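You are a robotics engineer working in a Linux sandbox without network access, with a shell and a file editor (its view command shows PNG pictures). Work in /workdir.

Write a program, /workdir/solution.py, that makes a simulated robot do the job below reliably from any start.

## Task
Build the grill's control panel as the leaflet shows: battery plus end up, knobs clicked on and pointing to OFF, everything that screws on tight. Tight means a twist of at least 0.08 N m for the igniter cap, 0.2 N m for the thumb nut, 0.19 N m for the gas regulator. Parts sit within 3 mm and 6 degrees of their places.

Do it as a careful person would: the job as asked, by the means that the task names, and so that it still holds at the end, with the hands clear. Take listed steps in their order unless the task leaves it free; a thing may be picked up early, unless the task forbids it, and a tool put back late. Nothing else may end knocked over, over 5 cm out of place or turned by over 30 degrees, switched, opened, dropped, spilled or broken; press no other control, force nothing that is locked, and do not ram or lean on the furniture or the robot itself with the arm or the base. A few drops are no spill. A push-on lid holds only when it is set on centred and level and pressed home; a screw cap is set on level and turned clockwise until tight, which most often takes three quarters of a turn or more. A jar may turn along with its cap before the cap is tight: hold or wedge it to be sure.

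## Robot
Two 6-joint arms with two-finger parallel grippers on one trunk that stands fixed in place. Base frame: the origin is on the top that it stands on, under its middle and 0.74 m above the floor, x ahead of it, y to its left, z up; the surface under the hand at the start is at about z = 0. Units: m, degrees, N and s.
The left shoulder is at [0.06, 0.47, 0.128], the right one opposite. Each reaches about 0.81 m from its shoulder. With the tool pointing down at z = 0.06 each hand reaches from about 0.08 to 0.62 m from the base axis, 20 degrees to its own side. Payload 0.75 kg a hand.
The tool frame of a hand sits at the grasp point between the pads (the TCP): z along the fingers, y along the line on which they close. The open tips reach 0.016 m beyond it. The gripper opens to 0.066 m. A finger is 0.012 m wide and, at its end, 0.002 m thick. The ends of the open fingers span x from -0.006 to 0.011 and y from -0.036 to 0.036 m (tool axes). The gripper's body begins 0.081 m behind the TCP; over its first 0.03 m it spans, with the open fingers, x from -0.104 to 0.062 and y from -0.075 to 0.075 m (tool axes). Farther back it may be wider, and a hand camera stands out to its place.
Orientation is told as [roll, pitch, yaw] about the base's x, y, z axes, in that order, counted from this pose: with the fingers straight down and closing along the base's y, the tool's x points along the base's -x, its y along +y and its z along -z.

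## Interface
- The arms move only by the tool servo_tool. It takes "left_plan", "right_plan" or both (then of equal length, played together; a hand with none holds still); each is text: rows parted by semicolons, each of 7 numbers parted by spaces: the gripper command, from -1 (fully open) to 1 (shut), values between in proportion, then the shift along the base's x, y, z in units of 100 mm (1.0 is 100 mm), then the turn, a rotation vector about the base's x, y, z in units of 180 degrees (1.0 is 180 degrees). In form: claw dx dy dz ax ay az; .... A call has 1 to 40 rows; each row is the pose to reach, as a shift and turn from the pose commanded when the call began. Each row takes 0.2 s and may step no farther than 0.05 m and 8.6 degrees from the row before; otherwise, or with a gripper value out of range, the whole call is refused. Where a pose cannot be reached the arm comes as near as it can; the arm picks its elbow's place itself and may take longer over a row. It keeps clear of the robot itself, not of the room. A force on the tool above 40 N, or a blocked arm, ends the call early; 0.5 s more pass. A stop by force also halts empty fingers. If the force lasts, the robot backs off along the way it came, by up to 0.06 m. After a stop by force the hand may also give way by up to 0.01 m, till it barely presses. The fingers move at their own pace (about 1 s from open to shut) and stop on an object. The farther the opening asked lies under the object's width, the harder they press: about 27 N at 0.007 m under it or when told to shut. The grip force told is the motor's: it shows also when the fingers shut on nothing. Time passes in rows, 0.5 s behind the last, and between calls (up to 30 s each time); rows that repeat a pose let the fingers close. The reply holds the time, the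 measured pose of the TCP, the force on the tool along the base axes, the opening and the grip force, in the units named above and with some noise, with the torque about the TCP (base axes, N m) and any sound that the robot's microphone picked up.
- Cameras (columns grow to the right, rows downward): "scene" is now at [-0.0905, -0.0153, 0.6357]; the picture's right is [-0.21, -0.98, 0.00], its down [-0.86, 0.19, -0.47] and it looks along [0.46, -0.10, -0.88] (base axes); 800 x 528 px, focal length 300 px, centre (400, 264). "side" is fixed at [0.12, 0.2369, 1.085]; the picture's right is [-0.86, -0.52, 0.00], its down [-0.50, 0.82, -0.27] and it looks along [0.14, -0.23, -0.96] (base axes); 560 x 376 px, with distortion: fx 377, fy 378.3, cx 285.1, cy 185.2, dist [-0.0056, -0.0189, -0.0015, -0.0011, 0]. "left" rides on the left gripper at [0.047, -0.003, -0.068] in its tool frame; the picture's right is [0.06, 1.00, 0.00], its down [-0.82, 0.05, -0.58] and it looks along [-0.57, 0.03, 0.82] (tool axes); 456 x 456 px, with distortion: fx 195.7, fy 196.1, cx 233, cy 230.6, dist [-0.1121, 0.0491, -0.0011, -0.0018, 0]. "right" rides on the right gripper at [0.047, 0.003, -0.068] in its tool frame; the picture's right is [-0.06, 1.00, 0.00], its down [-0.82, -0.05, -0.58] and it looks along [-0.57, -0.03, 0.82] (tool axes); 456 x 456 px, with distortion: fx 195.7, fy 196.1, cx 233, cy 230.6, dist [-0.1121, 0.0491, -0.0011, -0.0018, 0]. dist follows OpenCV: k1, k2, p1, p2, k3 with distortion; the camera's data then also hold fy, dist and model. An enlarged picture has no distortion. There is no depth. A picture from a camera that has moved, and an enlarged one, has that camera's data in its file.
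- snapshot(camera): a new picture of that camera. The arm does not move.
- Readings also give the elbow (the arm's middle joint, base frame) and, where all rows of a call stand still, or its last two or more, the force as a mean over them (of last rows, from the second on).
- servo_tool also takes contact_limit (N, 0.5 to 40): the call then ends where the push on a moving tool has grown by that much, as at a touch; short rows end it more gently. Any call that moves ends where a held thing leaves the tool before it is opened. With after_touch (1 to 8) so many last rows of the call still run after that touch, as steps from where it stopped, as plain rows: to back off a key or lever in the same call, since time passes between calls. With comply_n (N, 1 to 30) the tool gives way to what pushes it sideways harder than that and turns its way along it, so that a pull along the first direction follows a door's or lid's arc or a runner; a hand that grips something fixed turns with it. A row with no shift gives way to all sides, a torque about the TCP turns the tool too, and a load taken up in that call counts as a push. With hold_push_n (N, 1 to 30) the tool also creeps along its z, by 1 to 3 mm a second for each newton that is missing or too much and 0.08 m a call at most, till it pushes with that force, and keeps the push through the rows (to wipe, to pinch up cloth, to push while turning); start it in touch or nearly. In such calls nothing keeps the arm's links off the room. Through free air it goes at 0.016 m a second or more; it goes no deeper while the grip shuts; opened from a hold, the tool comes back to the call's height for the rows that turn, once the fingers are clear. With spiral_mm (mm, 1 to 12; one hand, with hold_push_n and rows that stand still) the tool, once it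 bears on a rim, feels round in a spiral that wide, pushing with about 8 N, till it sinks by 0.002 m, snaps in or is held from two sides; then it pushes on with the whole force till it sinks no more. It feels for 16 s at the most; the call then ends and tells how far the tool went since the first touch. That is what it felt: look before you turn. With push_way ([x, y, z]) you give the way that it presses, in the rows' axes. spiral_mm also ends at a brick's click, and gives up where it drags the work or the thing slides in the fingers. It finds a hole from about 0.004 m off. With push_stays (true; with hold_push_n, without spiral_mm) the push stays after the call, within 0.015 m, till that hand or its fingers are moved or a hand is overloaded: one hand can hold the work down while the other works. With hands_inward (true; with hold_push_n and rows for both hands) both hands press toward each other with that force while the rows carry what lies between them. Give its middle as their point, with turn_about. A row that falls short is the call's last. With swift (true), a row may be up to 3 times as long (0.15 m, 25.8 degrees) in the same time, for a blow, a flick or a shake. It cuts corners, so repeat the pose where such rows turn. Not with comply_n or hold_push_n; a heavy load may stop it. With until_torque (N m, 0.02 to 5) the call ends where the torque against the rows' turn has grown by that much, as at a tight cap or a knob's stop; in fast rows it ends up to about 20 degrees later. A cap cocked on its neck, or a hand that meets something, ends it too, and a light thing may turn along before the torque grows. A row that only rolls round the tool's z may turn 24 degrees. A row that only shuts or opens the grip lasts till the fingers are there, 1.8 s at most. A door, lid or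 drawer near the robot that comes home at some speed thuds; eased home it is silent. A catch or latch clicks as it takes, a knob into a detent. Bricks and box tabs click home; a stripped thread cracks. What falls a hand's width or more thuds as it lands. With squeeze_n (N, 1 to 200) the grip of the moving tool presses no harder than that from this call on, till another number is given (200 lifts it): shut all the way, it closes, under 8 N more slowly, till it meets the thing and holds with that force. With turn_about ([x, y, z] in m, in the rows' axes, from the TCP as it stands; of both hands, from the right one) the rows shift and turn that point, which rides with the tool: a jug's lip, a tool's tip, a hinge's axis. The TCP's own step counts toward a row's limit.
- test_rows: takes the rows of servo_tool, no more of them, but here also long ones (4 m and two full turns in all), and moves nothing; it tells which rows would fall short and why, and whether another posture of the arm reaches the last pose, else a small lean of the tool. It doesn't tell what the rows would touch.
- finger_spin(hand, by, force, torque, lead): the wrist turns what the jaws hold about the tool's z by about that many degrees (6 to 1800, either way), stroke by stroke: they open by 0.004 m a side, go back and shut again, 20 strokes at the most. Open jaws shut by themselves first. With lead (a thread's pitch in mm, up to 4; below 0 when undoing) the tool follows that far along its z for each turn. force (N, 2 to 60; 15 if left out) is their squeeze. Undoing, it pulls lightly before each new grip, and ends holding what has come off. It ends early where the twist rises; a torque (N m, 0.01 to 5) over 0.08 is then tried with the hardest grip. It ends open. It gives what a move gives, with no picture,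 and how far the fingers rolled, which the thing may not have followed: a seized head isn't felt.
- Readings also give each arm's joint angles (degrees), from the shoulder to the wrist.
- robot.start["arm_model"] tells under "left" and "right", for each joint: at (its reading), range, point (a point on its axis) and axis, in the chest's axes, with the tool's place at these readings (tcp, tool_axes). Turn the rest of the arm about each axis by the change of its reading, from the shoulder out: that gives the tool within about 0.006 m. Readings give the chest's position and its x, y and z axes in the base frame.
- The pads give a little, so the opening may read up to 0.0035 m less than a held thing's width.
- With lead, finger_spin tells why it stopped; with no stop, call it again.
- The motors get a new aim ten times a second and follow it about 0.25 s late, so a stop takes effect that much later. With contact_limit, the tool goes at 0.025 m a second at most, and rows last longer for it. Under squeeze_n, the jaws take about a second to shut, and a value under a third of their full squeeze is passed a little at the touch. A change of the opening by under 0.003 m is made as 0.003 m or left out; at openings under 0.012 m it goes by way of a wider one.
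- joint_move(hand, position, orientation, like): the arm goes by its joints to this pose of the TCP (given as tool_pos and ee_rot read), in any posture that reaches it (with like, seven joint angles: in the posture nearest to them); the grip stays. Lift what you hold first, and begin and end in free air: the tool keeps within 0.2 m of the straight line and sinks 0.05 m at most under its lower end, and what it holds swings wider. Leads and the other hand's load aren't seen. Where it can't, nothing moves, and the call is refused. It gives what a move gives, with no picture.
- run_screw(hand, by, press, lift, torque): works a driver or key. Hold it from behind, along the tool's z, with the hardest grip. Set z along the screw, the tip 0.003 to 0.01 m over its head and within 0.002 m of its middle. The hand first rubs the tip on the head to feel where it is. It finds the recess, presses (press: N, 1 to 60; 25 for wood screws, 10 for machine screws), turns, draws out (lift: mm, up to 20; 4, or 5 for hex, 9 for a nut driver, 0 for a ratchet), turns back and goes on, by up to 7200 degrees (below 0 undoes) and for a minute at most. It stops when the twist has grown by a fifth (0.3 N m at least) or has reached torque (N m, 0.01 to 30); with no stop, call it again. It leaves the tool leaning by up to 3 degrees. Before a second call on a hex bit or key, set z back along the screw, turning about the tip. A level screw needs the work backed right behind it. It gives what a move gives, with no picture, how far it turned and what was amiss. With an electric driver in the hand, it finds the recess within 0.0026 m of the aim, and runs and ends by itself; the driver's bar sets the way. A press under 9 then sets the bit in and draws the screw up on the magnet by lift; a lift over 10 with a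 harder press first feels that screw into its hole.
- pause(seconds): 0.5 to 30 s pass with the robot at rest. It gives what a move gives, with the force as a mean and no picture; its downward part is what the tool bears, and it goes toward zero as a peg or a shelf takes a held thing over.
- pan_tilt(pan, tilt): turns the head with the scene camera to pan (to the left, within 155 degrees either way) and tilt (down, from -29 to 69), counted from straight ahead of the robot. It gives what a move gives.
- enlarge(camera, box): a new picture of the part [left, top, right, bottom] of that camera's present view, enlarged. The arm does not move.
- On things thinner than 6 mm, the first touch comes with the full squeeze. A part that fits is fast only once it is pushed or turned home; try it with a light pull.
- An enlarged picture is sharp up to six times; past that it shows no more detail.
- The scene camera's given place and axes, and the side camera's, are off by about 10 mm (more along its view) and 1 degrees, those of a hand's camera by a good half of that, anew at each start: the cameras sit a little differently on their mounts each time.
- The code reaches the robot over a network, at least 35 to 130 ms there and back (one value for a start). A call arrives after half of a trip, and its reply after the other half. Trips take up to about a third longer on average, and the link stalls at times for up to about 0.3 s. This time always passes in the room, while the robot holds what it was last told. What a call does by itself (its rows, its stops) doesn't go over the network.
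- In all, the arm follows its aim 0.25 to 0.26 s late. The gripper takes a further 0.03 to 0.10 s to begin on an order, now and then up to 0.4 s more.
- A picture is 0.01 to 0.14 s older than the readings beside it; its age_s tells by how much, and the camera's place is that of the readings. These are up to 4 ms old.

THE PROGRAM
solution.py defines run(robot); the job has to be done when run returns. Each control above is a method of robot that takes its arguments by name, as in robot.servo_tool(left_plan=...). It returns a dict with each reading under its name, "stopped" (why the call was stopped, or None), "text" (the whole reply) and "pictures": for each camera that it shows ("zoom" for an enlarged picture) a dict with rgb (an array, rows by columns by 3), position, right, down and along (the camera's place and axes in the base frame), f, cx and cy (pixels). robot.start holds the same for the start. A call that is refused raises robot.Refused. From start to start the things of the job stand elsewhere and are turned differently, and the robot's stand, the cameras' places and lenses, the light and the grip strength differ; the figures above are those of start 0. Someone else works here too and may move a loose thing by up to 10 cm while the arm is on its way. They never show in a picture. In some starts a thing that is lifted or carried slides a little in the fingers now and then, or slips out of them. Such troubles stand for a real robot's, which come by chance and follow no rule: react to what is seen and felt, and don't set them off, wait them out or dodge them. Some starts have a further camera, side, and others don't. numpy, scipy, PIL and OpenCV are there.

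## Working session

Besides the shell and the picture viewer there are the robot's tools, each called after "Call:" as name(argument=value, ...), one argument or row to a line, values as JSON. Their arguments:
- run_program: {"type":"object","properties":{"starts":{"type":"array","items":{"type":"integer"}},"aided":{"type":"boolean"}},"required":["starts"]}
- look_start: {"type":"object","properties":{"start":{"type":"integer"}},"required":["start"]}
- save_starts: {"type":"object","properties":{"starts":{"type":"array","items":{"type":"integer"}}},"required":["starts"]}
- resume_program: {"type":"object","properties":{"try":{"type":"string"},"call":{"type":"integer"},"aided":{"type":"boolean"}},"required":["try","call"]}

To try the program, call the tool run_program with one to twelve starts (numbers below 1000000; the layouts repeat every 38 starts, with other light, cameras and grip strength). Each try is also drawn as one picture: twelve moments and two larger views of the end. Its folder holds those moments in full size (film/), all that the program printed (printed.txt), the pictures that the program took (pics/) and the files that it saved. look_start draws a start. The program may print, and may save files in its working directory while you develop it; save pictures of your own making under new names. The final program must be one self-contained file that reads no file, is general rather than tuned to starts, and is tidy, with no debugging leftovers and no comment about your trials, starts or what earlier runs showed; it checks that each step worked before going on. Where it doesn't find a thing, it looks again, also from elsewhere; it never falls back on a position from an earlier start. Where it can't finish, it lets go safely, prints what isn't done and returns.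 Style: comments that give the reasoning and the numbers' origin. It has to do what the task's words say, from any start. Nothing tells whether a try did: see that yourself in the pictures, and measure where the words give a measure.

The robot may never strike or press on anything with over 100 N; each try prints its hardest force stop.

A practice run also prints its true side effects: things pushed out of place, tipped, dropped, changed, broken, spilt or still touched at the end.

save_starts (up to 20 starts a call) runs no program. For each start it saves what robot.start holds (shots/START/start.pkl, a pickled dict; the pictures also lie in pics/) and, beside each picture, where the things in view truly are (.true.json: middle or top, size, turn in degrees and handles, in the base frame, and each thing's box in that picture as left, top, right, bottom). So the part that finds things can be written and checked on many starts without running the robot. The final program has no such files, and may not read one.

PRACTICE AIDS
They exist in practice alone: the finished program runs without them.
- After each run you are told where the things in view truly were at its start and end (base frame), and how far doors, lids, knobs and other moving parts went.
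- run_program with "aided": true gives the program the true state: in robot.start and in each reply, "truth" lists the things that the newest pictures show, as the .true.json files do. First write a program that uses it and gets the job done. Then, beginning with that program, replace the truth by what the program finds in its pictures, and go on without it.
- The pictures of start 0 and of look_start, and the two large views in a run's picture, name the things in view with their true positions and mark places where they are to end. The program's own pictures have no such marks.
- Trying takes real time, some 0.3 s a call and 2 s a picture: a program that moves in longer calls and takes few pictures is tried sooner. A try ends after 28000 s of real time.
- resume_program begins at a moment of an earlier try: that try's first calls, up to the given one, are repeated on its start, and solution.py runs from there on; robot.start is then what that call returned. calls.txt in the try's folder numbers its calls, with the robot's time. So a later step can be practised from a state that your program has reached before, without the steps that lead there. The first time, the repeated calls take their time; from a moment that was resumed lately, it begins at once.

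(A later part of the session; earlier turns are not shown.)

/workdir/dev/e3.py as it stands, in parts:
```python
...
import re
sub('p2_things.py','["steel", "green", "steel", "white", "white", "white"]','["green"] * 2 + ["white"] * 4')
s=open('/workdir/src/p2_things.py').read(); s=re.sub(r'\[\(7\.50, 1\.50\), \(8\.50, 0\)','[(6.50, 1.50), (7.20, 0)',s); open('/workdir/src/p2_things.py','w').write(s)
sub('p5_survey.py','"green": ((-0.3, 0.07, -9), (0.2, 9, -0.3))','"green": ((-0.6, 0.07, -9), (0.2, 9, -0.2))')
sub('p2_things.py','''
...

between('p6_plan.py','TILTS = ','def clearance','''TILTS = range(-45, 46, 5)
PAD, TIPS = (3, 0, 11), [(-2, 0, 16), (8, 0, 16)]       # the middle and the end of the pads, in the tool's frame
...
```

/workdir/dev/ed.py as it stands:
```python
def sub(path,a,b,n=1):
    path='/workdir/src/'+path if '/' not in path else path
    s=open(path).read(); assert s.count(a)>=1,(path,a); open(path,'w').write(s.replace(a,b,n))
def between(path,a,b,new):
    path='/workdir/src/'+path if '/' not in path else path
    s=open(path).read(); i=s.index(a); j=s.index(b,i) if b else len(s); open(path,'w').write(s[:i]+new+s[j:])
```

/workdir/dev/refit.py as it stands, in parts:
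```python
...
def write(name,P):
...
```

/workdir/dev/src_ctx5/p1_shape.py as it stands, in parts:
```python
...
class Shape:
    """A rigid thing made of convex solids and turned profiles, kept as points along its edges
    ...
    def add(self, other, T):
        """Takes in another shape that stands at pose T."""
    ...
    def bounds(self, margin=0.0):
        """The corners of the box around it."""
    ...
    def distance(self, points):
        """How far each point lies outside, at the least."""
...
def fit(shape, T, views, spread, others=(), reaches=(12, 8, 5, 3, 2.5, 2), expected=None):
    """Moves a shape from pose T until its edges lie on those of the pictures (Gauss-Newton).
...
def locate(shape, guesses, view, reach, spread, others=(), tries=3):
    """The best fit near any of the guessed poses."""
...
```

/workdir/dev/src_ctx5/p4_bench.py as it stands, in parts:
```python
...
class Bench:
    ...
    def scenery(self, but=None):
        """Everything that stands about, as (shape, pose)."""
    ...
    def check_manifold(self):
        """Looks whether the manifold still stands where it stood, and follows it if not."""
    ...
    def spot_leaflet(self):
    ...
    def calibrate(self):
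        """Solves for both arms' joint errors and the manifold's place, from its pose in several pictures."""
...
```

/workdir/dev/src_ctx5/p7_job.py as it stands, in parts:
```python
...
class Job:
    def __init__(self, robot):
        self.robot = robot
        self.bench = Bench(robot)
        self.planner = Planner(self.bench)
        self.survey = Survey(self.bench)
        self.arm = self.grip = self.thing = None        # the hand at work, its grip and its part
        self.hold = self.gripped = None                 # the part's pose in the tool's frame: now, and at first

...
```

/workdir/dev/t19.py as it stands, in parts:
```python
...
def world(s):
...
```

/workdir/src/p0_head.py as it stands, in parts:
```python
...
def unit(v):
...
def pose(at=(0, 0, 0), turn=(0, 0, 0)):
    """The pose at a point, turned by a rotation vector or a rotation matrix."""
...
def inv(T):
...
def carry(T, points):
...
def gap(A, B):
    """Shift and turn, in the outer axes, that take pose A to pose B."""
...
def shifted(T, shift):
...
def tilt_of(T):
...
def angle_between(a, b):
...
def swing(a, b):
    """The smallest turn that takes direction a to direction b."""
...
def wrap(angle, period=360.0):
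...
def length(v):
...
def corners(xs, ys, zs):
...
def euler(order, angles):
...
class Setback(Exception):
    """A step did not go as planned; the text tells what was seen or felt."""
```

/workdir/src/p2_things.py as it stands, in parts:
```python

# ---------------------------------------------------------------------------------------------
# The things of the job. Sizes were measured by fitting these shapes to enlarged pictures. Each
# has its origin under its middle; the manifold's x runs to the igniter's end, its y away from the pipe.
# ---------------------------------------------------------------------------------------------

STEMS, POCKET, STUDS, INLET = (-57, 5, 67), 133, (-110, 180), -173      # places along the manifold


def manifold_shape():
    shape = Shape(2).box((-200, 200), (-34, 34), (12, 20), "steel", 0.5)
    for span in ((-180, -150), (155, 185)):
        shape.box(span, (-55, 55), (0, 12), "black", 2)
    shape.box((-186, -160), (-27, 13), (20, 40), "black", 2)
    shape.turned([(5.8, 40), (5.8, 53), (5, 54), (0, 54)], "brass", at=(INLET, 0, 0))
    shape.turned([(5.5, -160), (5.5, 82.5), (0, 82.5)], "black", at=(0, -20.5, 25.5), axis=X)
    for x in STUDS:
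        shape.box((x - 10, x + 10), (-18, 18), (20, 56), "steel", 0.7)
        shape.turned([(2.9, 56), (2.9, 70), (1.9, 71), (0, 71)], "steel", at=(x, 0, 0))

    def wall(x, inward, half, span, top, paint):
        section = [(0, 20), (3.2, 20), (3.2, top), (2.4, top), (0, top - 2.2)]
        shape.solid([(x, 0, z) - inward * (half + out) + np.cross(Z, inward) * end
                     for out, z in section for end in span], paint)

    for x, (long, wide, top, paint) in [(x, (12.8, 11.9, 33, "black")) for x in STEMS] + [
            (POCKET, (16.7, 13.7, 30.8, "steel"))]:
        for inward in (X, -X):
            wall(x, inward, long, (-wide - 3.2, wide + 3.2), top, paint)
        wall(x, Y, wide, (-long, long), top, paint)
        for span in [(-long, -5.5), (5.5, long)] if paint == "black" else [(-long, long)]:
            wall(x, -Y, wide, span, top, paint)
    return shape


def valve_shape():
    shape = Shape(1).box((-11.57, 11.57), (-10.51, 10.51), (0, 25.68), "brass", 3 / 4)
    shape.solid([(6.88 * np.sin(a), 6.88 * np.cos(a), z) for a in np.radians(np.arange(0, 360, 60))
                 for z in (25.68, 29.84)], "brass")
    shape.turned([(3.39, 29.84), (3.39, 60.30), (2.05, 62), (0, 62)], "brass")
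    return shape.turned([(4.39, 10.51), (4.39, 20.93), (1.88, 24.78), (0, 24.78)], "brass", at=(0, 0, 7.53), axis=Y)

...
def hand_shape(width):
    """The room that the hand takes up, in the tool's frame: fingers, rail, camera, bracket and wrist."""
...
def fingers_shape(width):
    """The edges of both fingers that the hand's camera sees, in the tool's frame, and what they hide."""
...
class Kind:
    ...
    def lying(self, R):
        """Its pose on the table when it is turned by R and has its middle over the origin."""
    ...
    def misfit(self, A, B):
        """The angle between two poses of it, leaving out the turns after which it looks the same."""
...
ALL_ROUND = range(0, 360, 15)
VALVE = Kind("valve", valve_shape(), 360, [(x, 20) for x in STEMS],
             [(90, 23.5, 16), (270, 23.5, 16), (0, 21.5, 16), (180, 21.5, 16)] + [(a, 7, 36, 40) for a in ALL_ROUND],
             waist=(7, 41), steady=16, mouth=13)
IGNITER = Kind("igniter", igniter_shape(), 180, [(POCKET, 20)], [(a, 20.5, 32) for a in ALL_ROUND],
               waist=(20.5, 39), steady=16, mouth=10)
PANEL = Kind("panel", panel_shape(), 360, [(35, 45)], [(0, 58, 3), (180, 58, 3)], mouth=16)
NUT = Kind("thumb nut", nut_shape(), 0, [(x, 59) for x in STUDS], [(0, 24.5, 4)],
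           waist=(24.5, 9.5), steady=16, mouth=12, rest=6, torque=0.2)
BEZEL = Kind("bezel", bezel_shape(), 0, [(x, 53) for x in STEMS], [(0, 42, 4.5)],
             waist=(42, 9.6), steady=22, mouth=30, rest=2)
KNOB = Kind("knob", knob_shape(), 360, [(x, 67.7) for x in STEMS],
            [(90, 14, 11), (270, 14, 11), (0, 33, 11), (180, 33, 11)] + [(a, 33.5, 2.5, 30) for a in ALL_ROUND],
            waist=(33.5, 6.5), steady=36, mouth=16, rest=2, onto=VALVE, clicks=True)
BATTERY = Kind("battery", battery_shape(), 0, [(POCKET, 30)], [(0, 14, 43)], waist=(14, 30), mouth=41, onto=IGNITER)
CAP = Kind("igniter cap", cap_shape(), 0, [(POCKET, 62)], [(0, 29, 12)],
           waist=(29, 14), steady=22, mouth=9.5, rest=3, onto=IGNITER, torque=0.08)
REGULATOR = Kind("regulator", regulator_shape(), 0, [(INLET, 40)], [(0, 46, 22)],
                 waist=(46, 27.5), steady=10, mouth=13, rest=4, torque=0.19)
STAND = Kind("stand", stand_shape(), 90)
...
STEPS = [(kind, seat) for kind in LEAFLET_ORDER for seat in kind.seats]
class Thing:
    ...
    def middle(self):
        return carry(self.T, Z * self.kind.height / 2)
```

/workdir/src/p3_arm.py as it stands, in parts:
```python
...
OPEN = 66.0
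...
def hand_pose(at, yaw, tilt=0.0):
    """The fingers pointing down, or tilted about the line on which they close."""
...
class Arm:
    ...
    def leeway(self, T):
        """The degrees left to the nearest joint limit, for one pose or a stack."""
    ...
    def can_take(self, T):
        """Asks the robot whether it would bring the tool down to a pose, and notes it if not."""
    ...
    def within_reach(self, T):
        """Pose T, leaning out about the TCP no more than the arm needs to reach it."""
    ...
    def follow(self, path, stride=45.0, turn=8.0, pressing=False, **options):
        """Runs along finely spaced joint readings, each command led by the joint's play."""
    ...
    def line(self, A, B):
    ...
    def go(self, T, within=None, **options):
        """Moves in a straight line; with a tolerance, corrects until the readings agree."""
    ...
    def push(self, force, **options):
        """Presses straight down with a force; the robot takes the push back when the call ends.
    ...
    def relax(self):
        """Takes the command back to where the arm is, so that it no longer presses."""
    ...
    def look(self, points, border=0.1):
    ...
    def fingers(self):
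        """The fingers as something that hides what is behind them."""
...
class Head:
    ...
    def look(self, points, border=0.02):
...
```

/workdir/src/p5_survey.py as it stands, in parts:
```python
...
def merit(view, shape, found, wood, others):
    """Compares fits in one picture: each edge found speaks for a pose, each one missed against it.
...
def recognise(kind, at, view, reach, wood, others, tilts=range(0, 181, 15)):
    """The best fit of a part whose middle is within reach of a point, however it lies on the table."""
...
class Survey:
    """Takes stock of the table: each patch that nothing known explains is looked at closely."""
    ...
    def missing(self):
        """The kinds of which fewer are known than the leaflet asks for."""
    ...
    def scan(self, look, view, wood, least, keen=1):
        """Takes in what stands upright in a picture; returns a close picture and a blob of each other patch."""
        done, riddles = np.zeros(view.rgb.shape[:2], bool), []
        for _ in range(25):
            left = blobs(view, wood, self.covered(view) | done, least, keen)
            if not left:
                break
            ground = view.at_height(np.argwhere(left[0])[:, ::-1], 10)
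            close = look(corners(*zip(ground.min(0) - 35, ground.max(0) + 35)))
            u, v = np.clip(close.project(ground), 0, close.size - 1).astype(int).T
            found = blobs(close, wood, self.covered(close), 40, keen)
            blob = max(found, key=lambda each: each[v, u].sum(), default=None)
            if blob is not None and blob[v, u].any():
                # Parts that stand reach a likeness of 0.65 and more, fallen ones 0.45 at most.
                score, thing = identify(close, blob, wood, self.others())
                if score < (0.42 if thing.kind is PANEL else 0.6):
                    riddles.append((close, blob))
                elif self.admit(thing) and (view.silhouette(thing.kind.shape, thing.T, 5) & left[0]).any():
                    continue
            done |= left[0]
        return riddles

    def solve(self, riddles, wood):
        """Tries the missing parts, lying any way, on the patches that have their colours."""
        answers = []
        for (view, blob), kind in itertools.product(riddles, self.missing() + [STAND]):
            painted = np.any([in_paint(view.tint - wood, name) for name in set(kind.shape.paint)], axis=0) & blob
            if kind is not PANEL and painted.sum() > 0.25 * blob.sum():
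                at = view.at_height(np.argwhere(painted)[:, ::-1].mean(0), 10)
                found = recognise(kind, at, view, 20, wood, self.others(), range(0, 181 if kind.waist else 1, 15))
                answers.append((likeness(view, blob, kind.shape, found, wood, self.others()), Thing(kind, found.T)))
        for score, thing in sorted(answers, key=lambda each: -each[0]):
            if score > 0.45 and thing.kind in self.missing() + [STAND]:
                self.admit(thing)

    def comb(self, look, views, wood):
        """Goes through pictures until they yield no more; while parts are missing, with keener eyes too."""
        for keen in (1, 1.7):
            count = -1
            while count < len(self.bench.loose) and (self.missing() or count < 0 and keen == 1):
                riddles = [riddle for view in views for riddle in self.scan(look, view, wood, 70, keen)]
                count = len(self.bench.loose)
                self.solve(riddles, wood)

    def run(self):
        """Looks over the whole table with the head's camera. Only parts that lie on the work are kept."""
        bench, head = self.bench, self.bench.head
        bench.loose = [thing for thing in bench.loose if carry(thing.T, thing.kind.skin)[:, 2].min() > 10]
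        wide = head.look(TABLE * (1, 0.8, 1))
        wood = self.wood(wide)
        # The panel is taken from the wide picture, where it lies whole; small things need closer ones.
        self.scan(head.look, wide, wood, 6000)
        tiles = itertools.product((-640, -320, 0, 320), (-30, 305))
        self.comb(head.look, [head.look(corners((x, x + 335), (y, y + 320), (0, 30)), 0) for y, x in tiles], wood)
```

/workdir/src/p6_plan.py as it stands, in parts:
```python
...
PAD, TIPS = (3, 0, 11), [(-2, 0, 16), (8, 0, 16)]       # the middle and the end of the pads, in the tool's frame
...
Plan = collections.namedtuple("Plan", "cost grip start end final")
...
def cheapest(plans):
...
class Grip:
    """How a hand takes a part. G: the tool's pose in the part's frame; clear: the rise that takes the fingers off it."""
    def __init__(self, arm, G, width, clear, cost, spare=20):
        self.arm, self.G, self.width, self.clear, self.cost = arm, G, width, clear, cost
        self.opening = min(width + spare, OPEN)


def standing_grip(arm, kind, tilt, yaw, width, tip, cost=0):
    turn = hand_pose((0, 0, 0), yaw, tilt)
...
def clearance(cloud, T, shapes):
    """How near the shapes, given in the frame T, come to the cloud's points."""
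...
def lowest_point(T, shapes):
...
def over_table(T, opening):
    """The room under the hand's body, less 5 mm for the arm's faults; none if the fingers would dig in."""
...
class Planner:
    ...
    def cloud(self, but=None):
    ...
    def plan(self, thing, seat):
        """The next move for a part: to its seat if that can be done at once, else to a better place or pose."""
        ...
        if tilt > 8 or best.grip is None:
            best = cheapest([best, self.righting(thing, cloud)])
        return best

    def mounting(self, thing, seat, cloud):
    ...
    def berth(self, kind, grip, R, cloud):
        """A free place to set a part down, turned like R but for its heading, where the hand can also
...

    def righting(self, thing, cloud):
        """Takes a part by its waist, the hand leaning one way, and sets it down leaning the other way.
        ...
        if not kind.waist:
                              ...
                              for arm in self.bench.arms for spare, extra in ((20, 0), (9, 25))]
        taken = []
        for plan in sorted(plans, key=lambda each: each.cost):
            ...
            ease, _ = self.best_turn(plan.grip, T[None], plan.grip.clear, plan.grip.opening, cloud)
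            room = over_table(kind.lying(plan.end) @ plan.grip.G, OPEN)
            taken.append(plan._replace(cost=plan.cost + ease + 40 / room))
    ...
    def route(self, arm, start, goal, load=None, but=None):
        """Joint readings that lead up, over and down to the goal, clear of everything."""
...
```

```bash
cd /workdir/dev; cat > e4.py <<'E'
from ed import *
sub('p5_survey.py','if score < (0.42 if thing.kind is PANEL else 0.6):','if score < (0.6 if thing.kind.waist else 0.42):')
sub('p5_survey.py','self.missing() + [STAND]','self.missing()',2)
sub('p5_survey.py','if kind is not PANEL and painted','if kind.waist and painted')
sub('p5_survey.py',', self.others(), range(0, 181 if kind.waist else 1, 15))',', self.others())')
between('p5_survey.py','        for keen in (1, 1.7):','    def run(self)','''        for keen in (1, 1, 1.7, 1.7):
            self.solve([riddle for view in views for riddle in self.scan(look, view, wood, 70, keen)], wood)
            if not self.missing():
                break

''')
sub('p5_survey.py','"""Goes through pictures until they yield no more; while parts are missing, with keener eyes too."""','''"""Goes through pictures: again while parts are missing, since one may have run into another's
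        patch, and then with keener eyes, since grey steel differs little from pale wood."""''')
open('/workdir/src/p7_job.py','w').write('''

# ---------------------------------------------------------------------------------------------
# Handling the parts
# ---------------------------------------------------------------------------------------------

LOOK_HEIGHT = 102.0         # a part's foot passes over the finished work at this height


class Job:
    def __init__(self, robot):
        self.robot = robot
        self.bench = Bench(robot)
        self.planner = Planner(self.bench)
        self.survey = Survey(self.bench)
        self.arm = self.grip = self.thing = None        # the hand at work, its grip and its part
        self.hold = self.gripped = None                 # the part's pose in the tool's frame: now, and at first

    def travel(self, arm, goal):
        load = None if self.hold is None else Shape().add(self.thing.kind.shape, self.hold)
        # A way that ends a few millimetres short of its course is simply taken up again from there.
        if not arm.follow(self.planner.route(arm, arm.tool, goal, load, but=self.thing)):
            if arm.reply["stopped"]:
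                raise Setback(f"the {arm.side} arm stopped: {arm.reply['stopped']}")
            arm.run(self.planner.route(arm, arm.tool, goal, load, but=self.thing))

    def park(self, but=None):
        for arm in sorted(self.bench.arms, key=lambda each: each is not self.arm):
            if arm is not but and length(gap(arm.tool, arm.rest)) > 30:
                self.travel(arm, arm.rest)

    # Looking

    def sight(self, reach):
        """Finds the part anew with the hand's camera, within reach of where it was.
        False if it turns out to lie another way than was thought."""
        thing, kind, arm = self.thing, self.thing.kind, self.arm
        view = arm.look(carry(thing.T, kind.shape.bounds(reach)), border=0.03)
        others = self.survey.others(but=thing)
        found = near = locate(kind.shape, [thing.T], view, reach, (8, 8, 2, 0.7, 0.7, 6), others)
        if kind.waist and (not thing.sure or near.support < 0.55):
            # From afar, a disc on its head looks much like one on its foot.
            wood = self.survey.wood(view)
            tilts = (0, 180) if near.support > 0.7 and tilt_of(near.T) < 4 else range(0, 181, 15)
            rival = recognise(kind, thing.middle, view, 20, wood, others, tilts)
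            if kind.misfit(near.T, rival.T) > 4 or rival.support > near.support + 0.1:
                found = max(near, rival, key=lambda each: merit(view, kind.shape, each, wood, others))
        if found.support < 0.55:
            self.bench.loose.remove(thing)
            raise Setback(f"the {kind.name} is not where it was")
        thing.T, thing.sure = found.T, True
        return found is near

    def sight_held(self):
        """Finds how the part sits in the fingers; False if it does not show there.
        All of this is reckoned in the tool's frame."""
        arm, shape = self.arm, self.thing.kind.shape
        view = arm.look(carry(arm.tool @ self.hold, shape.bounds(8)), border=0.03)
        view.camera, fingers = arm.mount, [(fingers_shape(round(arm.width)), pose(), 1.5)]
        # A picture tells little along its line of sight, so the pose that it was gripped at weighs in.
        found = fit(shape, self.hold, [view], (0.7, 0.3, 0.7, 0.5, 0.5, 0.7), fingers, (8, 5, 3, 2), self.gripped)
        # Between flat pads it can only slide along them and pivot about the line on which they close.
        pivots = [pose(Z * 11, Y * angle) @ pose(Z * -11) @ self.hold for angle in range(-48, 49, 6)]
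        slid = locate(shape, pivots, view, 12, (4, 0.5, 4, 0.7, 8, 0.7), fingers)
        if slid.support > max(found.support + 0.08, 0.5) and abs(slid.T[1, 3] - self.hold[1, 3]) < 2.5:
            found, self.gripped = slid, slid.T
        if found.support >= 0.5:
            self.hold = found.T
        return found.support >= 0.5

    def check_hold(self):
        """Makes sure that the part still sits in the fingers about as it was meant to."""
        if not self.sight_held():
            raise Setback(f"the {self.thing.kind.name} does not show in the fingers")
        if self.thing.kind.misfit(self.hold, inv(self.grip.G)) > 12:
            raise Setback(f"the {self.thing.kind.name} has turned in the fingers")

    def sight_work(self, seat):
        """The manifold's pose as the hand's camera sees it around a seat."""
        arm, reach, expected = self.arm, max(70, self.thing.kind.radius + 20), self.bench.manifold
        view = arm.look(carry(expected @ seat, corners((-reach, reach), (-45, 45), (-20, 30))), border=0.03)
        found = locate(self.bench.work, [expected], view, 10, (4, 4, 3, 0.4, 0.4, 0.7), self.in_the_way())
        if found.support < 0.45:
            raise Setback("the manifold is not where it was")
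        return found.T

    def in_the_way(self):
        held = self.thing.T if self.hold is None else self.arm.tool @ self.hold
        return [self.arm.fingers(), (self.thing.kind.shape, held, 2)]

    def sight_seat(self, seat):
        """The pose that the part is to come to."""
        kind, mounted = self.thing.kind, self.bench.mounted
        work = self.sight_work(seat)
        if kind.onto is None:
            return work @ seat
        # The part that it goes on has about a millimetre of play in its own seat.
        host = min((each for each in mounted if each.kind is kind.onto), key=lambda each: length(gap(each.T, seat)[:2]))
        view = self.arm.look(carry(work @ host.T, host.kind.shape.bounds(8)), border=0.03)
        others = [(each.kind.shape, work @ each.T, 0.5) for each in mounted if each is not host]
        found = fit(host.kind.shape, work @ host.T, [view], (1, 1, 0.3, 0.3, 0.3, 0.3), self.in_the_way() + others)
        top = carry(found.T, Z * host.kind.height)
        return shifted(work @ seat, (top - carry(work @ seat, Z * (top - (work @ seat)[:3, 3])[2])) * (1, 1, 0))

    def inspect(self, seat):
        """Looks at a part that has been let go on the work; returns its pose in the manifold's frame."""
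        arm, thing, shape = self.arm, self.thing, self.thing.kind.shape
        work = self.sight_work(seat)
        view = arm.look(carry(work @ seat, shape.bounds(15)), border=0.03)
        others = [arm.fingers(), (self.bench.work, work, 0.5)]
        # On the seat's axis its height shows well; a part that hangs askew fits only when let lean.
        fits = [fit(shape, shifted(work @ seat, Z * up), [view], (0.7, 0.7, 2, lean, lean, 4), others)
                for up, lean in [(0, 0.5), (5, 0.5), (10, 0.5), (4, 5), (10, 5)]]
        found = max(fits, key=lambda each: each.support + 0.06 * (each is fits[0]))
        if found.support < 0.5:
            thing.sure = False
            raise Setback(f"the {thing.kind.name} does not show in its seat")
        thing.T = found.T
        return inv(work) @ found.T

    def seek(self, kind):
        """Looks over the table with the hands' cameras, first around the place of the last work."""
        near = self.arm.tool[:3, 3] if self.thing is None else self.thing.T[:3, 3]
        lookouts = [(arm, hand_pose(arm.shoulder * (1, 1, 0) + euler("Z", waist) @ (reach, 0, 150), waist))
                    for arm in self.bench.arms for waist in np.linspace(arm.low[0] + 4, arm.high[0] - 4, 5)
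                    for reach in (220, 380, 530)]
        self.thing = None
        for arm, T in sorted(lookouts, key=lambda each: length(each[1][:3, 3] - near)):
            T = arm.within_reach(T)
            if clearance(self.planner.cloud(), T, [hand_shape(round(OPEN))]) < 25 or not arm.can_take(T):
                continue
            self.park(but=arm)
            self.arm = arm
            self.travel(arm, T)
            views = [arm.look(carry(T, corners((-100, 90), span, [150])), border=0) for span in ((-190, 10), (-10, 190))]
            self.survey.comb(arm.look, views, np.mean([self.survey.wood(view) for view in views], axis=0))
            if any(thing.kind is kind for thing in self.bench.loose):
                return
        raise Setback(f"no {kind.name} is to be seen")

    # Taking and setting down

    def pick(self, thing, plan):
        """Takes a part up; False if a close look calls for another plan."""
        self.arm, self.grip, self.thing = plan.grip.arm, plan.grip, thing
        arm, grip, kind, thing.T = self.arm, self.grip, thing.kind, plan.start
        arm.grip(grip.opening)
        self.travel(arm, shifted(thing.T @ grip.G, Z * (grip.clear + 8)))
        if not self.sight(20) or length(gap(plan.start, thing.T) * (1, 1, 0, 1, 1, 1)) > 15:
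            return False
        arm.go(shifted(thing.T @ grip.G, Z * grip.clear), within=2)
        arm.go(shifted(thing.T @ grip.G, Z * 5), stride=15)
        if not self.sight(6):
            return False
        arm.go(thing.T @ grip.G, within=1)
        arm.grip(0)
        # The fingers bring its axis midway between them.
        hold = inv(arm.tool) @ thing.T
        along = Z * (carry(inv(hold), PAD)[2])
        turn = pose(turn=swing(hold[:3, 2], hold[:3, 2] * (1, 0, 1)))[:3, :3] @ hold[:3, :3]
        self.hold = self.gripped = pose(carry(hold, along) * (1, 0, 1) - turn @ along, turn)
        if abs(arm.width - grip.width) > 5:
            self.release()
            raise Setback(f"the fingers did not close on the {kind.name} as expected")
        arm.go(shifted(arm.tool, Z * 10), stride=10)
        if not self.sight_held():
            arm.go(thing.T @ grip.G, stride=5, pressing=True)
            self.release()
            raise Setback(f"the {kind.name} does not show in the fingers")
        # Above its foot plate the arm's base stands out farther than it looks, to about 110 mm.
        outward = (thing.middle - arm.shoulder) * (1, 1, 0)
        short = 122 + min(kind.radius, 30) - length(outward)
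        if short > 0:
            arm.go(shifted(arm.tool, unit(outward) * short + Z * 3), stride=10)
        return True

    def release(self):
        """Opens the fingers and lifts them off the part."""
        arm, grip = self.arm, self.grip
        arm.relax()
        self.thing.T, self.hold = arm.tool @ self.hold, None
        arm.grip(min(grip.width + 10, OPEN))
        arm.go(arm.within_reach(shifted(arm.tool, Z * grip.clear)), stride=15)

    def set_down(self, T):
        arm, thing, kind = self.arm, self.thing, self.thing.kind
        self.travel(arm, shifted(T @ self.grip.G, Z * 25))
        self.sight_held()
        # If it has turned in the fingers, the hand makes up for that where it has the room.
        tool = T @ inv(self.hold)
        if over_table(tool, OPEN) < 1 or arm.leeway(tool) < 2:
            tool = T @ self.grip.G
            tool = shifted(tool, -Z * min(carry(tool @ self.hold, kind.skin)[:, 2].min(), carry(tool, TIPS)[:, 2].min()))
        arm.go(shifted(tool, Z * 5))
        arm.go(shifted(tool, Z * -2.5), stride=4, pressing=True)
        self.release()
        if 4 < tilt_of(thing.T) < kind.steady + 8:
            thing.T = pose(thing.middle * (1, 1, 0), pose(turn=swing(thing.T[:3, 2], Z))[:3, :3] @ thing.T[:3, :3])
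        thing.sure = False
        self.sight(15)

    # Mounting

    def align(self, seat):
        """Brings the part to just above the mouth of its seat; returns the seat's pose."""
        arm, kind = self.arm, self.thing.kind
        over = shifted(self.bench.manifold @ seat, Z * (LOOK_HEIGHT - seat[2, 3])) @ inv(self.hold)
        # The part would hide its seat, so the look is taken with the part held aside.
        if kind is PANEL:
            aside = 60 * over[:3, 1] * np.sign(over[:3, 1] @ (arm.shoulder - over[:3, 3]))
        else:
            aside = -(kind.radius + 10) * unit(over[:3, 0] * (1, 1, 0))
        self.travel(arm, arm.within_reach(shifted(over, aside)))
        self.check_hold()
        place = self.sight_seat(seat)

        def tool_at(height):
            return arm.within_reach(shifted(place, Z * (kind.mouth + height)) @ inv(self.hold))

        top = tool_at(max(LOOK_HEIGHT - seat[2, 3] - kind.mouth, 9))
        arm.run(np.vstack([arm.line(arm.tool, top), arm.line(top, tool_at(9))]), stride=20)
        self.check_hold()
        for attempt in range(6):
            # Coming from above, all joints already lean on their friction the way they will go on.
            arm.run(np.vstack([arm.line(arm.tool, tool_at(9)), arm.line(tool_at(9), tool_at(3))]), stride=6)
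            miss = gap(arm.tool @ self.hold, place)
            if length(miss[:2]) + abs(np.radians(miss[5])) * kind.radius * bool(kind.period) < 0.6 + 0.15 * attempt:
                break
        return place

    def height_over(self, place):
        """How far the part stands above where it should come to rest."""
        return (self.arm.tool @ self.hold - place)[2, 3] - self.thing.kind.rest

    def lower(self, place):
        """Lowers the part from where it is until it bears on something."""
        # The arm gives about 1 mm to each newton, so an aim 9 mm below the part presses gently.
        for height in np.maximum(np.arange(self.height_over(place) - 12, -16, -9), -4):
            self.arm.go(shifted(place, Z * (self.thing.kind.rest + height)) @ inv(self.hold), stride=4, pressing=True)
            if self.height_over(place) > height + 6:
                break

    def insert(self, seat):
        """Sets the part into or onto its seat, feeling for it where it catches; returns the seat's pose."""
        arm, kind = self.arm, self.thing.kind
        for _ in range(4):
            place = self.align(seat)
            self.lower(place)
            for _ in range(2):
                if self.height_over(place) < 2.5:
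                    return place
                if self.height_over(place) > kind.mouth - kind.rest - 4:
                    # It has caught on the rim and may have slid along it, so it starts afresh over the middle.
                    arm.go(shifted(place, Z * (kind.mouth + 6)) @ inv(self.hold), stride=5)
                    arm.go(shifted(place, Z * (kind.mouth + 1)) @ inv(self.hold), stride=5)
                arm.relax()
                arm.push(10, spiral_mm=3)
                self.lower(shifted(place, gap(place, arm.tool @ self.hold)[:3] * (1, 1, 0)))
            if self.height_over(place) < 3:
                return place
            arm.relax()
            arm.go(shifted(arm.tool, Z * (kind.mouth + 5 - self.height_over(place))), stride=6)
        raise Setback(f"the {kind.name} does not go into its seat")

    def regrip(self, place, roll):
        """Lets go of a part on its thread, rolls the hand and takes hold again with the roll axis on the thread's."""
        arm = self.arm
        arm.relax()
        arm.grip(self.grip.width + 9)
        arm.roll(roll)
        turn = pose(turn=swing(arm.tool[:3, 2], -place[:3, 2]))[:3, :3] @ arm.tool[:3, :3]
        arm.go(pose(place[:3, 3] + Z * (self.grip.G[2, 3] + 1), turn), within=1)
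        arm.grip(0)
        if abs(arm.width - self.grip.width) > 5:
            raise Setback(f"the {self.thing.kind.name} has come off its thread")

    def tighten(self, place, roll):
        """Turns on in small steps, from a fresh grip; returns the highest twist that was felt."""
        arm, twists = self.arm, [0.0]
        self.regrip(place, roll)
        while len(twists) < 8 and max(twists) < self.thing.kind.torque + 0.11:
            arm.roll(arm.read[5] + arm.lag[5] + 3, turn=2)
            twists.append(arm.reply[arm.side + "_torque"][2])
        return twists

    def screw(self, place):
        arm, kind = self.arm, self.thing.kind
        if length(carry(self.hold, Z * 10)[:2]) > 3 or angle_between(self.hold[:3, 2], -Z) > 2.5:
            self.regrip(place, -168)
        for _ in range(12):
            if not arm.roll(168, turn=12, until_torque=0.08):
                twists = []
                for roll in (0, 20, -25, 35, -10):
                    twists.append(max(self.tighten(place, roll)))
                    if sum(twist > kind.torque + 0.1 for twist in twists) == 2:
                        return
                if max(twists) > kind.torque + 0.07:
                    return
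            self.regrip(place, -168)
        raise Setback(f"the {kind.name} does not come tight")

    def press_home(self):
        for force in (20, 25, 30):
            self.arm.relax()
            self.arm.push(force)
            if self.arm.clicked:
                return
        raise Setback(f"the {self.thing.kind.name} does not click")

    def mount(self, T):
        arm, thing, kind = self.arm, self.thing, self.thing.kind
        seat = inv(self.bench.manifold) @ T
        arm.clicked = False
        place = self.insert(seat)
        try:
            if kind.torque:
                self.screw(place)
            elif kind.clicks:
                self.press_home()
        finally:
            self.release()
        found = self.inspect(seat)
        if length(gap(seat, found)[:3]) > 3 or kind.misfit(seat, found) > 5:
            raise Setback(f"the {kind.name} does not sit in its place")
        self.bench.loose.remove(thing)
        self.bench.mounted.append(Thing(kind, found))
        self.bench.work = Shape().add(self.bench.work, pose()).add(kind.shape, found)

    # The whole job

    def fill(self, kind, seat):
        """Brings a part of a kind to a seat, in as many moves as that takes."""
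        for _ in range(20):
            if not any(thing.kind is kind for thing in self.bench.loose):
                self.seek(kind)
            plans = {thing: self.planner.plan(thing, seat) for thing in self.bench.loose if thing.kind is kind}
            # One that lies on the work comes first, since it may be in the seat's way.
            thing = min(plans, key=lambda each: plans[each].cost - 1000 * each.raised)
            plan = plans[thing]
            if plan.grip is None:
                raise Setback(f"no hand can take the {kind.name}")
            self.park(but=plan.grip.arm)
            if all(plan.grip.arm.can_take(T @ plan.grip.G) for T in (plan.start, plan.end)) and self.pick(thing, plan):
                if plan.final:
                    return self.mount(plan.end)
                self.set_down(plan.end)
        raise Setback(f"the {kind.name} cannot be brought to its seat")

    def prepare(self):
        self.bench.calibrate()
        self.bench.spot_leaflet()
        self.survey.run()

    def clear_hands(self):
        """Sets down what is held, on a free place, and takes both arms aside."""
        if self.hold is not None and self.arm.width < 2:
            self.bench.loose.remove(self.thing)
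            self.hold = None
        if self.hold is not None:
            _, there = self.planner.berth(self.thing.kind, self.grip, self.taken, self.planner.cloud(but=self.thing))
            self.set_down(self.taken if there is None else there)
        self.park()

    def recover(self):
        self.clear_hands()
        self.bench.check_manifold()
        self.survey.run()

    def build(self):
        """Goes through the leaflet's steps. After a setback it takes stock anew and tries the step again."""
        setbacks = collections.Counter()
        troubled = False
        while len(self.bench.mounted) < len(STEPS):
            done = len(self.bench.mounted)
            try:
                if self.bench.leaflet is None:
                    self.prepare()
                elif troubled:
                    self.recover()
                troubled = False
                self.fill(*STEPS[done])
            except (Setback, self.robot.Refused):
                setbacks[done] += 1
                troubled = True
                if setbacks[done] > 7:
                    raise


def run(robot):
    job = Job(robot)
    try:
        job.build()
    except (Setback, robot.Refused) as reason:
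        left = ", ".join(kind.name for kind, _ in STEPS[len(job.bench.mounted):])
        print(f"Not finished, because {reason}. Still to be mounted: {left}.")
    try:
        job.clear_hands()
    except (Setback, robot.Refused) as reason:
        print(f"The hands could not be cleared, because {reason}.")
''')
sub('p7_job.py','''        self.hold = self.gripped = None   ''','''        self.taken = None                               # the pose that the part was taken from
        self.hold = self.gripped = None   ''')
sub('p7_job.py','''        # The fingers bring its axis midway between them.
        hold = inv(arm.tool) @ thing.T
''','''        # The fingers bring its axis midway between them.
        self.taken, hold = thing.T, inv(arm.tool) @ thing.T
''')
sub('p2_things.py','''        return carry(self.T, Z * self.kind.height / 2)
''','''        return carry(self.T, Z * self.kind.height / 2)

    @property
    def raised(self):
        """Whether it lies on the work rather than on the table."""
        return carry(self.T, self.kind.skin)[:, 2].min() > 10
''')
sub('p5_survey.py','if carry(thing.T, thing.kind.skin)[:, 2].min() > 10]','if thing.raised]')
E
python3 e4.py; cat > t36.py <<'E'
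__name__='x'; exec(open('/workdir/dev/t19.py').read())
RESTS={VALVE:[(90,0),(90,90),(90,180)],IGNITER:[(90,0),(90,90)],NUT:[(180,0),(180,0),(90,0),(42,0)],BEZEL:[(180,0),(180,0),(90,0)],KNOB:[(119,0),(119,180),(180,0)],BATTERY:[(90,0)],CAP:[(90,0),(180,0)],REGULATOR:[(62,0),(118,0),(90,0)]}
def trial(s,rng,show=False):
    b=world(s); P=Planner(b); n=rng.choice([i for i,(k,_) in enumerate(STEPS) if k is not PANEL])
    for k,seat in STEPS[:n]:
        c=[t for t in b.loose if t.kind is k]
        if c: b.loose.remove(c[0])
        b.work=Shape().add(b.work,pose()).add(k.shape,seat)
    kind,seat=STEPS[n]; c=[t for t in b.loose if t.kind is kind]
    if not c: return None
    th=c[rng.integers(len(c))]; cloud=P.cloud(but=th); home=th.T[:3,3]*(1,1,0)
    for _ in range(100):
        a=rng.uniform(0,6.28); at=home+rng.uniform(20,90)*np.array([np.cos(a),np.sin(a),0]); rest=RESTS[kind][rng.integers(len(RESTS[kind]))]
        T=pose(at,Z*rng.uniform(0,360))@kind.lying(euler('YZ',rest)); pts=carry(T,kind.shape.cloud)
        if abs(at[1])<640 and all(sh.distance(carry(inv(W),pts)).min()>0 for sh,W in b.scenery(th)): break
    th.T=T; o=f'{s} {kind.name} {rest} at {at[:2].round()} head {np.degrees(np.arctan2(T[1,2],T[0,2])):.0f}:'; ok=False
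    for it in range(5):
        t0=time.time(); p=P.plan(th,seat)
        if p.grip is None: o+=' FAIL'; break
        g=p.grip; lean=lambda W:angle_between((W@g.G)[:3,2],-Z)
        o+=f" {g.arm.side[0]}({lean(p.start):.0f},{lean(p.end):.0f}>{tilt_of(p.end):.0f}) {p.cost:.0f} {time.time()-t0:.0f}s"
        try:
            P.route(g.arm,g.arm.rest,shifted(p.start@g.G,Z*g.clear)); P.route(g.arm,p.start@g.G,shifted(p.end@g.G,Z*(kind.mouth+10 if p.final else 10)),Shape().add(kind.shape,inv(g.G)),th)
        except Setback as e: o+=' NOWAY'
        if p.final: ok=True; break
        th.T=p.end
        if tilt_of(th.T)<kind.steady+1: th.T=pose(th.middle*(1,1,0),pose(turn=swing(th.T[:3,2],Z))[:3,:3]@th.T[:3,:3])
        elif abs(tilt_of(th.T)-93)<4: R=pose(turn=unit(np.cross(Z,th.T[:3,2]))*(90-tilt_of(th.T)))@th.T; th.T=shifted(kind.lying(R),th.middle*(1,1,0))
    return ok and 'NOWAY' not in o,o
if sys.argv[1]!='lib':
    part=int(sys.argv[1]); res=[]
    for i in range(part,int(sys.argv[2]),2):
        r=trial(i%20,np.random.default_rng(i))
        if r: res.append(r[0]); (not r[0] or len(sys.argv)>3) and print(i,r[1],flush=True)
    print(np.mean(res),len(res))
E
time (OMP_NUM_THREADS=1 python3 t36.py 0 24 v & OMP_NUM_THREADS=1 python3 t36.py 1 24 v; wait)
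```

```text
1 1 bezel (90, 0) at [113. -68.] head 112: r(30,30>90) 535 0s r(39,40>11) 142 0s r(0,0>0) 11 0s
0 0 battery (90, 0) at [236. -36.] head 6: r(3,3>90) 484 0s r(39,51>0) 133 0s r(0,0>0) 24 0s
3 3 battery (90, 0) at [ 243. -215.] head 155: r(0,0>90) 479 0s r(39,51>0) 132 0s r(0,0>0) 24 0s
5 5 knob (119, 180) at [ 224. -445.] head 19: r(39,44>36) 152 0s r(20,20>0) 31 0s
2 2 battery (90, 0) at [ 193. -275.] head 33: r(0,0>90) 488 0s r(39,51>0) 143 0s r(0,0>0) 24 0s
9 9 bezel (90, 0) at [207. 216.] head -102: l(36,43>11) 144 0s l(0,0>0) 13 0s
11 11 valve (90, 90) at [244. 472.] head 47: l(21,53>16) 172 0s l(0,0>0) 19 0s
4 4 knob (180, 0) at [  57. -194.] head -141: r(48,42>90) 234 1s r(36,36>18) 113 0s r(25,25>0) 49 0s
13 13 igniter cap (180, 0) at [ 311. -605.] head 94: r(39,45>96) 240 1s r(39,40>11) 125 0s r(0,0>0) 9 0s
6 6 bezel (180, 0) at [163. 101.] head -5: l(39,51>90) 245 1s l(42,37>11) 125 0s l(0,0>0) 15 0s
8 8 knob (119, 180) at [ 302. -376.] head -47: r(39,44>36) 165 0s r(0,0>0) 9 0s
15 15 igniter cap (180, 0) at [221.  86.] head 16: l(36,48>96) 266 1s l(39,40>11) 131 0s l(0,0>0) 11 0s
10 10 knob (180, 0) at [ 371. -146.] head 54: r(48,42>90) 233 1s r(36,36>18) 113 0s r(15,15>0) 26 0s
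17 17 knob (180, 0) at [248. -32.] head 133: l(36,48>96) 258 1s l(36,36>18) 116 0s l(5,5>0) 14 0s
12 12 knob (119, 0) at [161.  41.] head 126: r(15,44>90) 230 0s r(36,36>18) 118 0s r(15,15>0) 29 0s
14 14 valve (90, 180) at [197. 374.] head -50: l(36,46>8) 128 0s l(0,0>0) 21 0s
19 19 bezel (180, 0) at [ 219. -197.] head 22: r(39,51>90) 251 1s r(42,37>11) 135 0s r(0,0>0) 11 0s
16 16 bezel (180, 0) at [121. -34.] head 125: r(39,51>90) 247 1s r(42,37>11) 125 0s r(0,0>0) 13 0s
21 1 thumb nut (180, 0) at [209.  -0.] head 40: l(39,45>96) 246 1s l(42,40>8) 133 0s l(0,0>0) 16 0s
23 3 valve (90, 0) at [218. 496.] head 78: l(36,46>8) 151 0s l(0,0>0) 22 0s
1.0 11
18 18 igniter cap (90, 0) at [530. -54.] head 30: r(18,18>90) 483 0s r(39,40>11) 121 0s r(0,0>0) 36 1s l(0,0>0) 17 0s
20 0 igniter cap (90, 0) at [80. 12.] head -172: l(33,33>90) 517 0s l(39,40>11) 122 0s l(5,5>0) 39 2s r(0,0>0) 17 0s
22 2 knob (119, 180) at [ 292. -428.] head -125: r(39,44>36) 164 0s r(0,0>0) 9 0s
1.0 12
real	0m13.755s
user	0m22.729s
sys	0m0.554s
```

```bash
cd /workdir/dev; time (OMP_NUM_THREADS=1 python3 t36.py 0 500 > o0.txt & OMP_NUM_THREADS=1 python3 t36.py 1 500 > o1.txt; wait); cat o0.txt o1.txt | cut -c1-170
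```

```text
26 6 battery (90, 0) at [91. 45.] head -103: FAIL
64 4 bezel (180, 0) at [ -8. 154.] head -51: FAIL
212 12 valve (90, 0) at [ 22. 196.] head 62: FAIL
236 16 bezel (90, 0) at [112.  33.] head -96: FAIL
266 6 thumb nut (180, 0) at [-40. 121.] head 95: FAIL
272 12 valve (90, 180) at [ -4. 196.] head 86: FAIL
326 6 igniter (90, 0) at [ 10. 155.] head -25: FAIL
352 12 thumb nut (90, 0) at [  79. -349.] head -23: FAIL
356 16 valve (90, 0) at [ 38. 189.] head 146: FAIL
382 2 valve (90, 0) at [  7. 327.] head -173: FAIL
386 6 thumb nut (180, 0) at [-10. 154.] head -114: FAIL
396 16 knob (119, 0) at [  44. -231.] head -135: FAIL
454 14 thumb nut (180, 0) at [  4. -92.] head 52: FAIL
458 18 thumb nut (90, 0) at [184. -62.] head -11: FAIL
486 6 thumb nut (42, 0) at [62. 99.] head -84: FAIL
0.9358974358974359 234
207 7 valve (90, 180) at [ 12. 308.] head -68: FAIL
211 11 valve (90, 90) at [168. 428.] head -129: FAIL
309 9 bezel (180, 0) at [303. 189.] head -138: FAIL
335 15 valve (90, 90) at [ 66. 342.] head -19: FAIL
349 9 knob (119, 180) at [  64. -339.] head 88: FAIL
433 13 thumb nut (42, 0) at [  -7. -216.] head -70: FAIL
491 11 thumb nut (42, 0) at [187. -70.] head 33: FAIL
0.9694323144104804 229
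real	3m57.920s
user	7m23.375s
sys	0m3.691s
```

```bash
cd /workdir/dev; cat > e5.py <<'E'
from ed import *
between('p6_plan.py','    def righting(self','        taken = []','''    def waist_grips(self, thing, rolls):
        """Grips square to a part's axis, however it lies: (G, spare opening, cost, lean, the level line to turn it about)."""
        kind, T = thing.kind, thing.T
        width, height = kind.waist
        axis, floor = T[:3, 2], carry(T, kind.skin)[:, 2].min()
        heading = np.degrees(np.arctan2(axis[1], axis[0]))
        headings = ALL_ROUND if abs(axis[2]) > 0.99 else (heading, heading + 180)
        for heading, lean, roll, spare in itertools.product(headings, range(-60, 61, 3), rolls, (20, 9)):
            level = hand_pose((0, 0, 0), heading, lean)
            tool = pose(turn=axis * roll) @ level
            tool = shifted(tool, carry(T, Z * height) - carry(tool, PAD))
            # The pads are 10 mm wide, so they may sit up to 5 mm high to keep off the table.
            lift = max(0, floor + 1.5 - lowest_point(tool, [hand_shape(round(min(width + spare, OPEN)))]))
            if lift < 5 and over_table(shifted(tool, Z * lift), OPEN - 66 * bool(roll)) > 1:
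                cost = (lean ** 2 + 4 * roll ** 2) / 80 + 25 * (spare < 20)
                yield inv(T) @ shifted(tool, Z * lift), spare, cost, lean, level[:3, 1]

    def righting(self, thing, cloud, rolls=(0,)):
        """Takes a part by its waist, the hand leaning one way, and sets it down leaning the other way.
        That turns it by up to 90 degrees: onto its foot, or from its head onto its side."""
        kind, T, plans = thing.kind, thing.T, []
        for G, spare, cost, lean, line in self.waist_grips(thing, rolls) if kind.waist else ():
            tilt = np.degrees(np.arctan2(np.cross(Z, T[:3, 2]) @ line, T[2, 2]))
            goals = [(share * kind.steady, 25 * share ** 2) for share in (-1, -0.5, 0, 0.5, 1)]
            goals += [(goal, 100 + 2 * (abs(goal) - 90)) for goal in (-96, -90, 90, 96) if abs(tilt) > 110]
            goals += [(tilt, 400)]      # merely carried to where it is easier to turn
            for goal, extra in goals:
                turn = wrap(goal - tilt)
                R = pose(turn=line * turn) @ T
                if abs(lean + turn) <= 60 and over_table(kind.lying(R) @ G, kind.waist[0] + 10) > 1:
                    grips = [Grip(arm, G, kind.waist[0], max(kind.height, 2 * kind.radius), 0, spare) for arm in self.bench.arms]
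                    plans += [Plan(cost + extra + (lean + turn) ** 2 / 80, grip, T, R, False) for grip in grips]
''')
sub('p6_plan.py','''            lift = max(0, floor + 1.5 - lowest_point(tool, [hand_shape(round(min(width + spare, OPEN)))]))
            if lift < 5 and over_table(shifted(tool, Z * lift), OPEN - 66 * bool(roll)) > 1:
''','''            opening = min(width + spare, OPEN)
            lift = max(0, floor + 1.5 - carry(tool, hand_shape(round(opening)).hulls[0] * [[[1, 1, 1]], [[1, -1, 1]]])[..., 2].min())
            if lift < 5 and over_table(shifted(tool, Z * lift), opening) > 1:
''')
sub('p6_plan.py','''            lift = max(0, floor + 1.5 - carry(tool, hand_shape(round(opening)).hulls[0] * [[[1, 1, 1]], [[1, -1, 1]]])[..., 2].min())
''','''            lift = max(0, floor + 1.5 - carry(tool, np.vstack(hand_shape(round(opening)).hulls[:4]))[:, 2].min())
''')
sub('p6_plan.py','room = over_table(kind.lying(plan.end) @ plan.grip.G, OPEN)','room = over_table(kind.lying(plan.end) @ plan.grip.G, kind.waist[0] + 10)')
sub('p6_plan.py','''            best = cheapest([best, self.righting(thing, cloud)])
        return best
''','''            best = cheapest([best, self.righting(thing, cloud)])
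        return best if best.grip else self.righting(thing, cloud, rolls=(-36, -24, -12, 12, 24, 36))
''')
E
python3 e5.py; cat > t37.py <<'E'
import sys; ids=list(map(int,sys.argv[1:])); sys.argv=['','lib']; exec(open('/workdir/dev/t36.py').read())
for i in ids: print(i,trial(i%20,np.random.default_rng(i))[1][:190],flush=True)
E
(OMP_NUM_THREADS=1 python3 t37.py 26 212 236 272 326 352 356 382 396 458 486 & OMP_NUM_THREADS=1 python3 t37.py 207 211 309 335 349 433 491 6 5 11; wait)
```

```text
207 7 valve (90, 180) at [ 12. 308.] head -68: l(47,51>8) 204 1s l(0,0>0) 19 0s
211 11 valve (90, 90) at [168. 428.] head -129: FAIL
26 6 battery (90, 0) at [91. 45.] head -103: l(35,35>90) 559 0s l(39,51>0) 132 0s l(5,5>0) 43 2s r(5,5>0) 28 0s
212 12 valve (90, 0) at [ 22. 196.] head 62: l(43,40>8) 143 0s l(0,0>0) 19 0s
236 16 bezel (90, 0) at [112.  33.] head -96: l(29,29>90) 528 1s l(42,37>11) 128 0s l(0,0>0) 12 0s
272 12 valve (90, 180) at [ -4. 196.] head 86: l(49,48>8) 211 1s l(0,0>0) 20 0s
326 6 igniter (90, 0) at [ 10. 155.] head -25: l(46,37>8) 151 1s l(25,25>0) 42 1s
352 12 thumb nut (90, 0) at [  79. -349.] head -23: FAIL
356 16 valve (90, 0) at [ 38. 189.] head 146: l(31,31>90) 540 1s l(39,43>8) 133 0s l(0,0>0) 19 0s
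382 2 valve (90, 0) at [  7. 327.] head -173: l(40,40>90) 602 1s l(36,46>8) 130 0s l(0,0>0) 20 0s
396 16 knob (119, 0) at [  44. -231.] head -135: r(22,44>90) 251 1s r(36,36>18) 117 0s r(5,5>0) 33 2s l(5,5>0) 13 0s
458 18 thumb nut (90, 0) at [184. -62.] head -11: r(45,44>8) 206 1s r(5,5>0) 41 1s l(0,0>0) 19 0s
486 6 thumb nut (42, 0) at [62. 99.] head -84: l(29,48>8) 218 2s l(5,5>0) 35 1s r(0,0>0) 17 0s
309 9 bezel (180, 0) at [303. 189.] head -138: FAIL
335 15 valve (90, 90) at [ 66. 342.] head -19: FAIL
349 9 knob (119, 180) at [  64. -339.] head 88: r(45,48>36) 210 1s r(5,5>0) 11 0s
433 13 thumb nut (42, 0) at [  -7. -216.] head -70: FAIL
491 11 thumb nut (42, 0) at [187. -70.] head 33: l(24,21>0) 156 3s l(5,5>0) 49 1s r(0,0>0) 24 0s
6 6 bezel (180, 0) at [163. 101.] head -5: l(39,51>90) 245 1s l(42,37>11) 125 0s l(0,0>0) 15 0s
5 5 knob (119, 180) at [ 224. -445.] head 19: r(39,44>36) 152 0s r(20,20>0) 31 0s
11 11 valve (90, 90) at [244. 472.] head 47: l(21,53>16) 172 0s l(0,0>0) 19 0s
```

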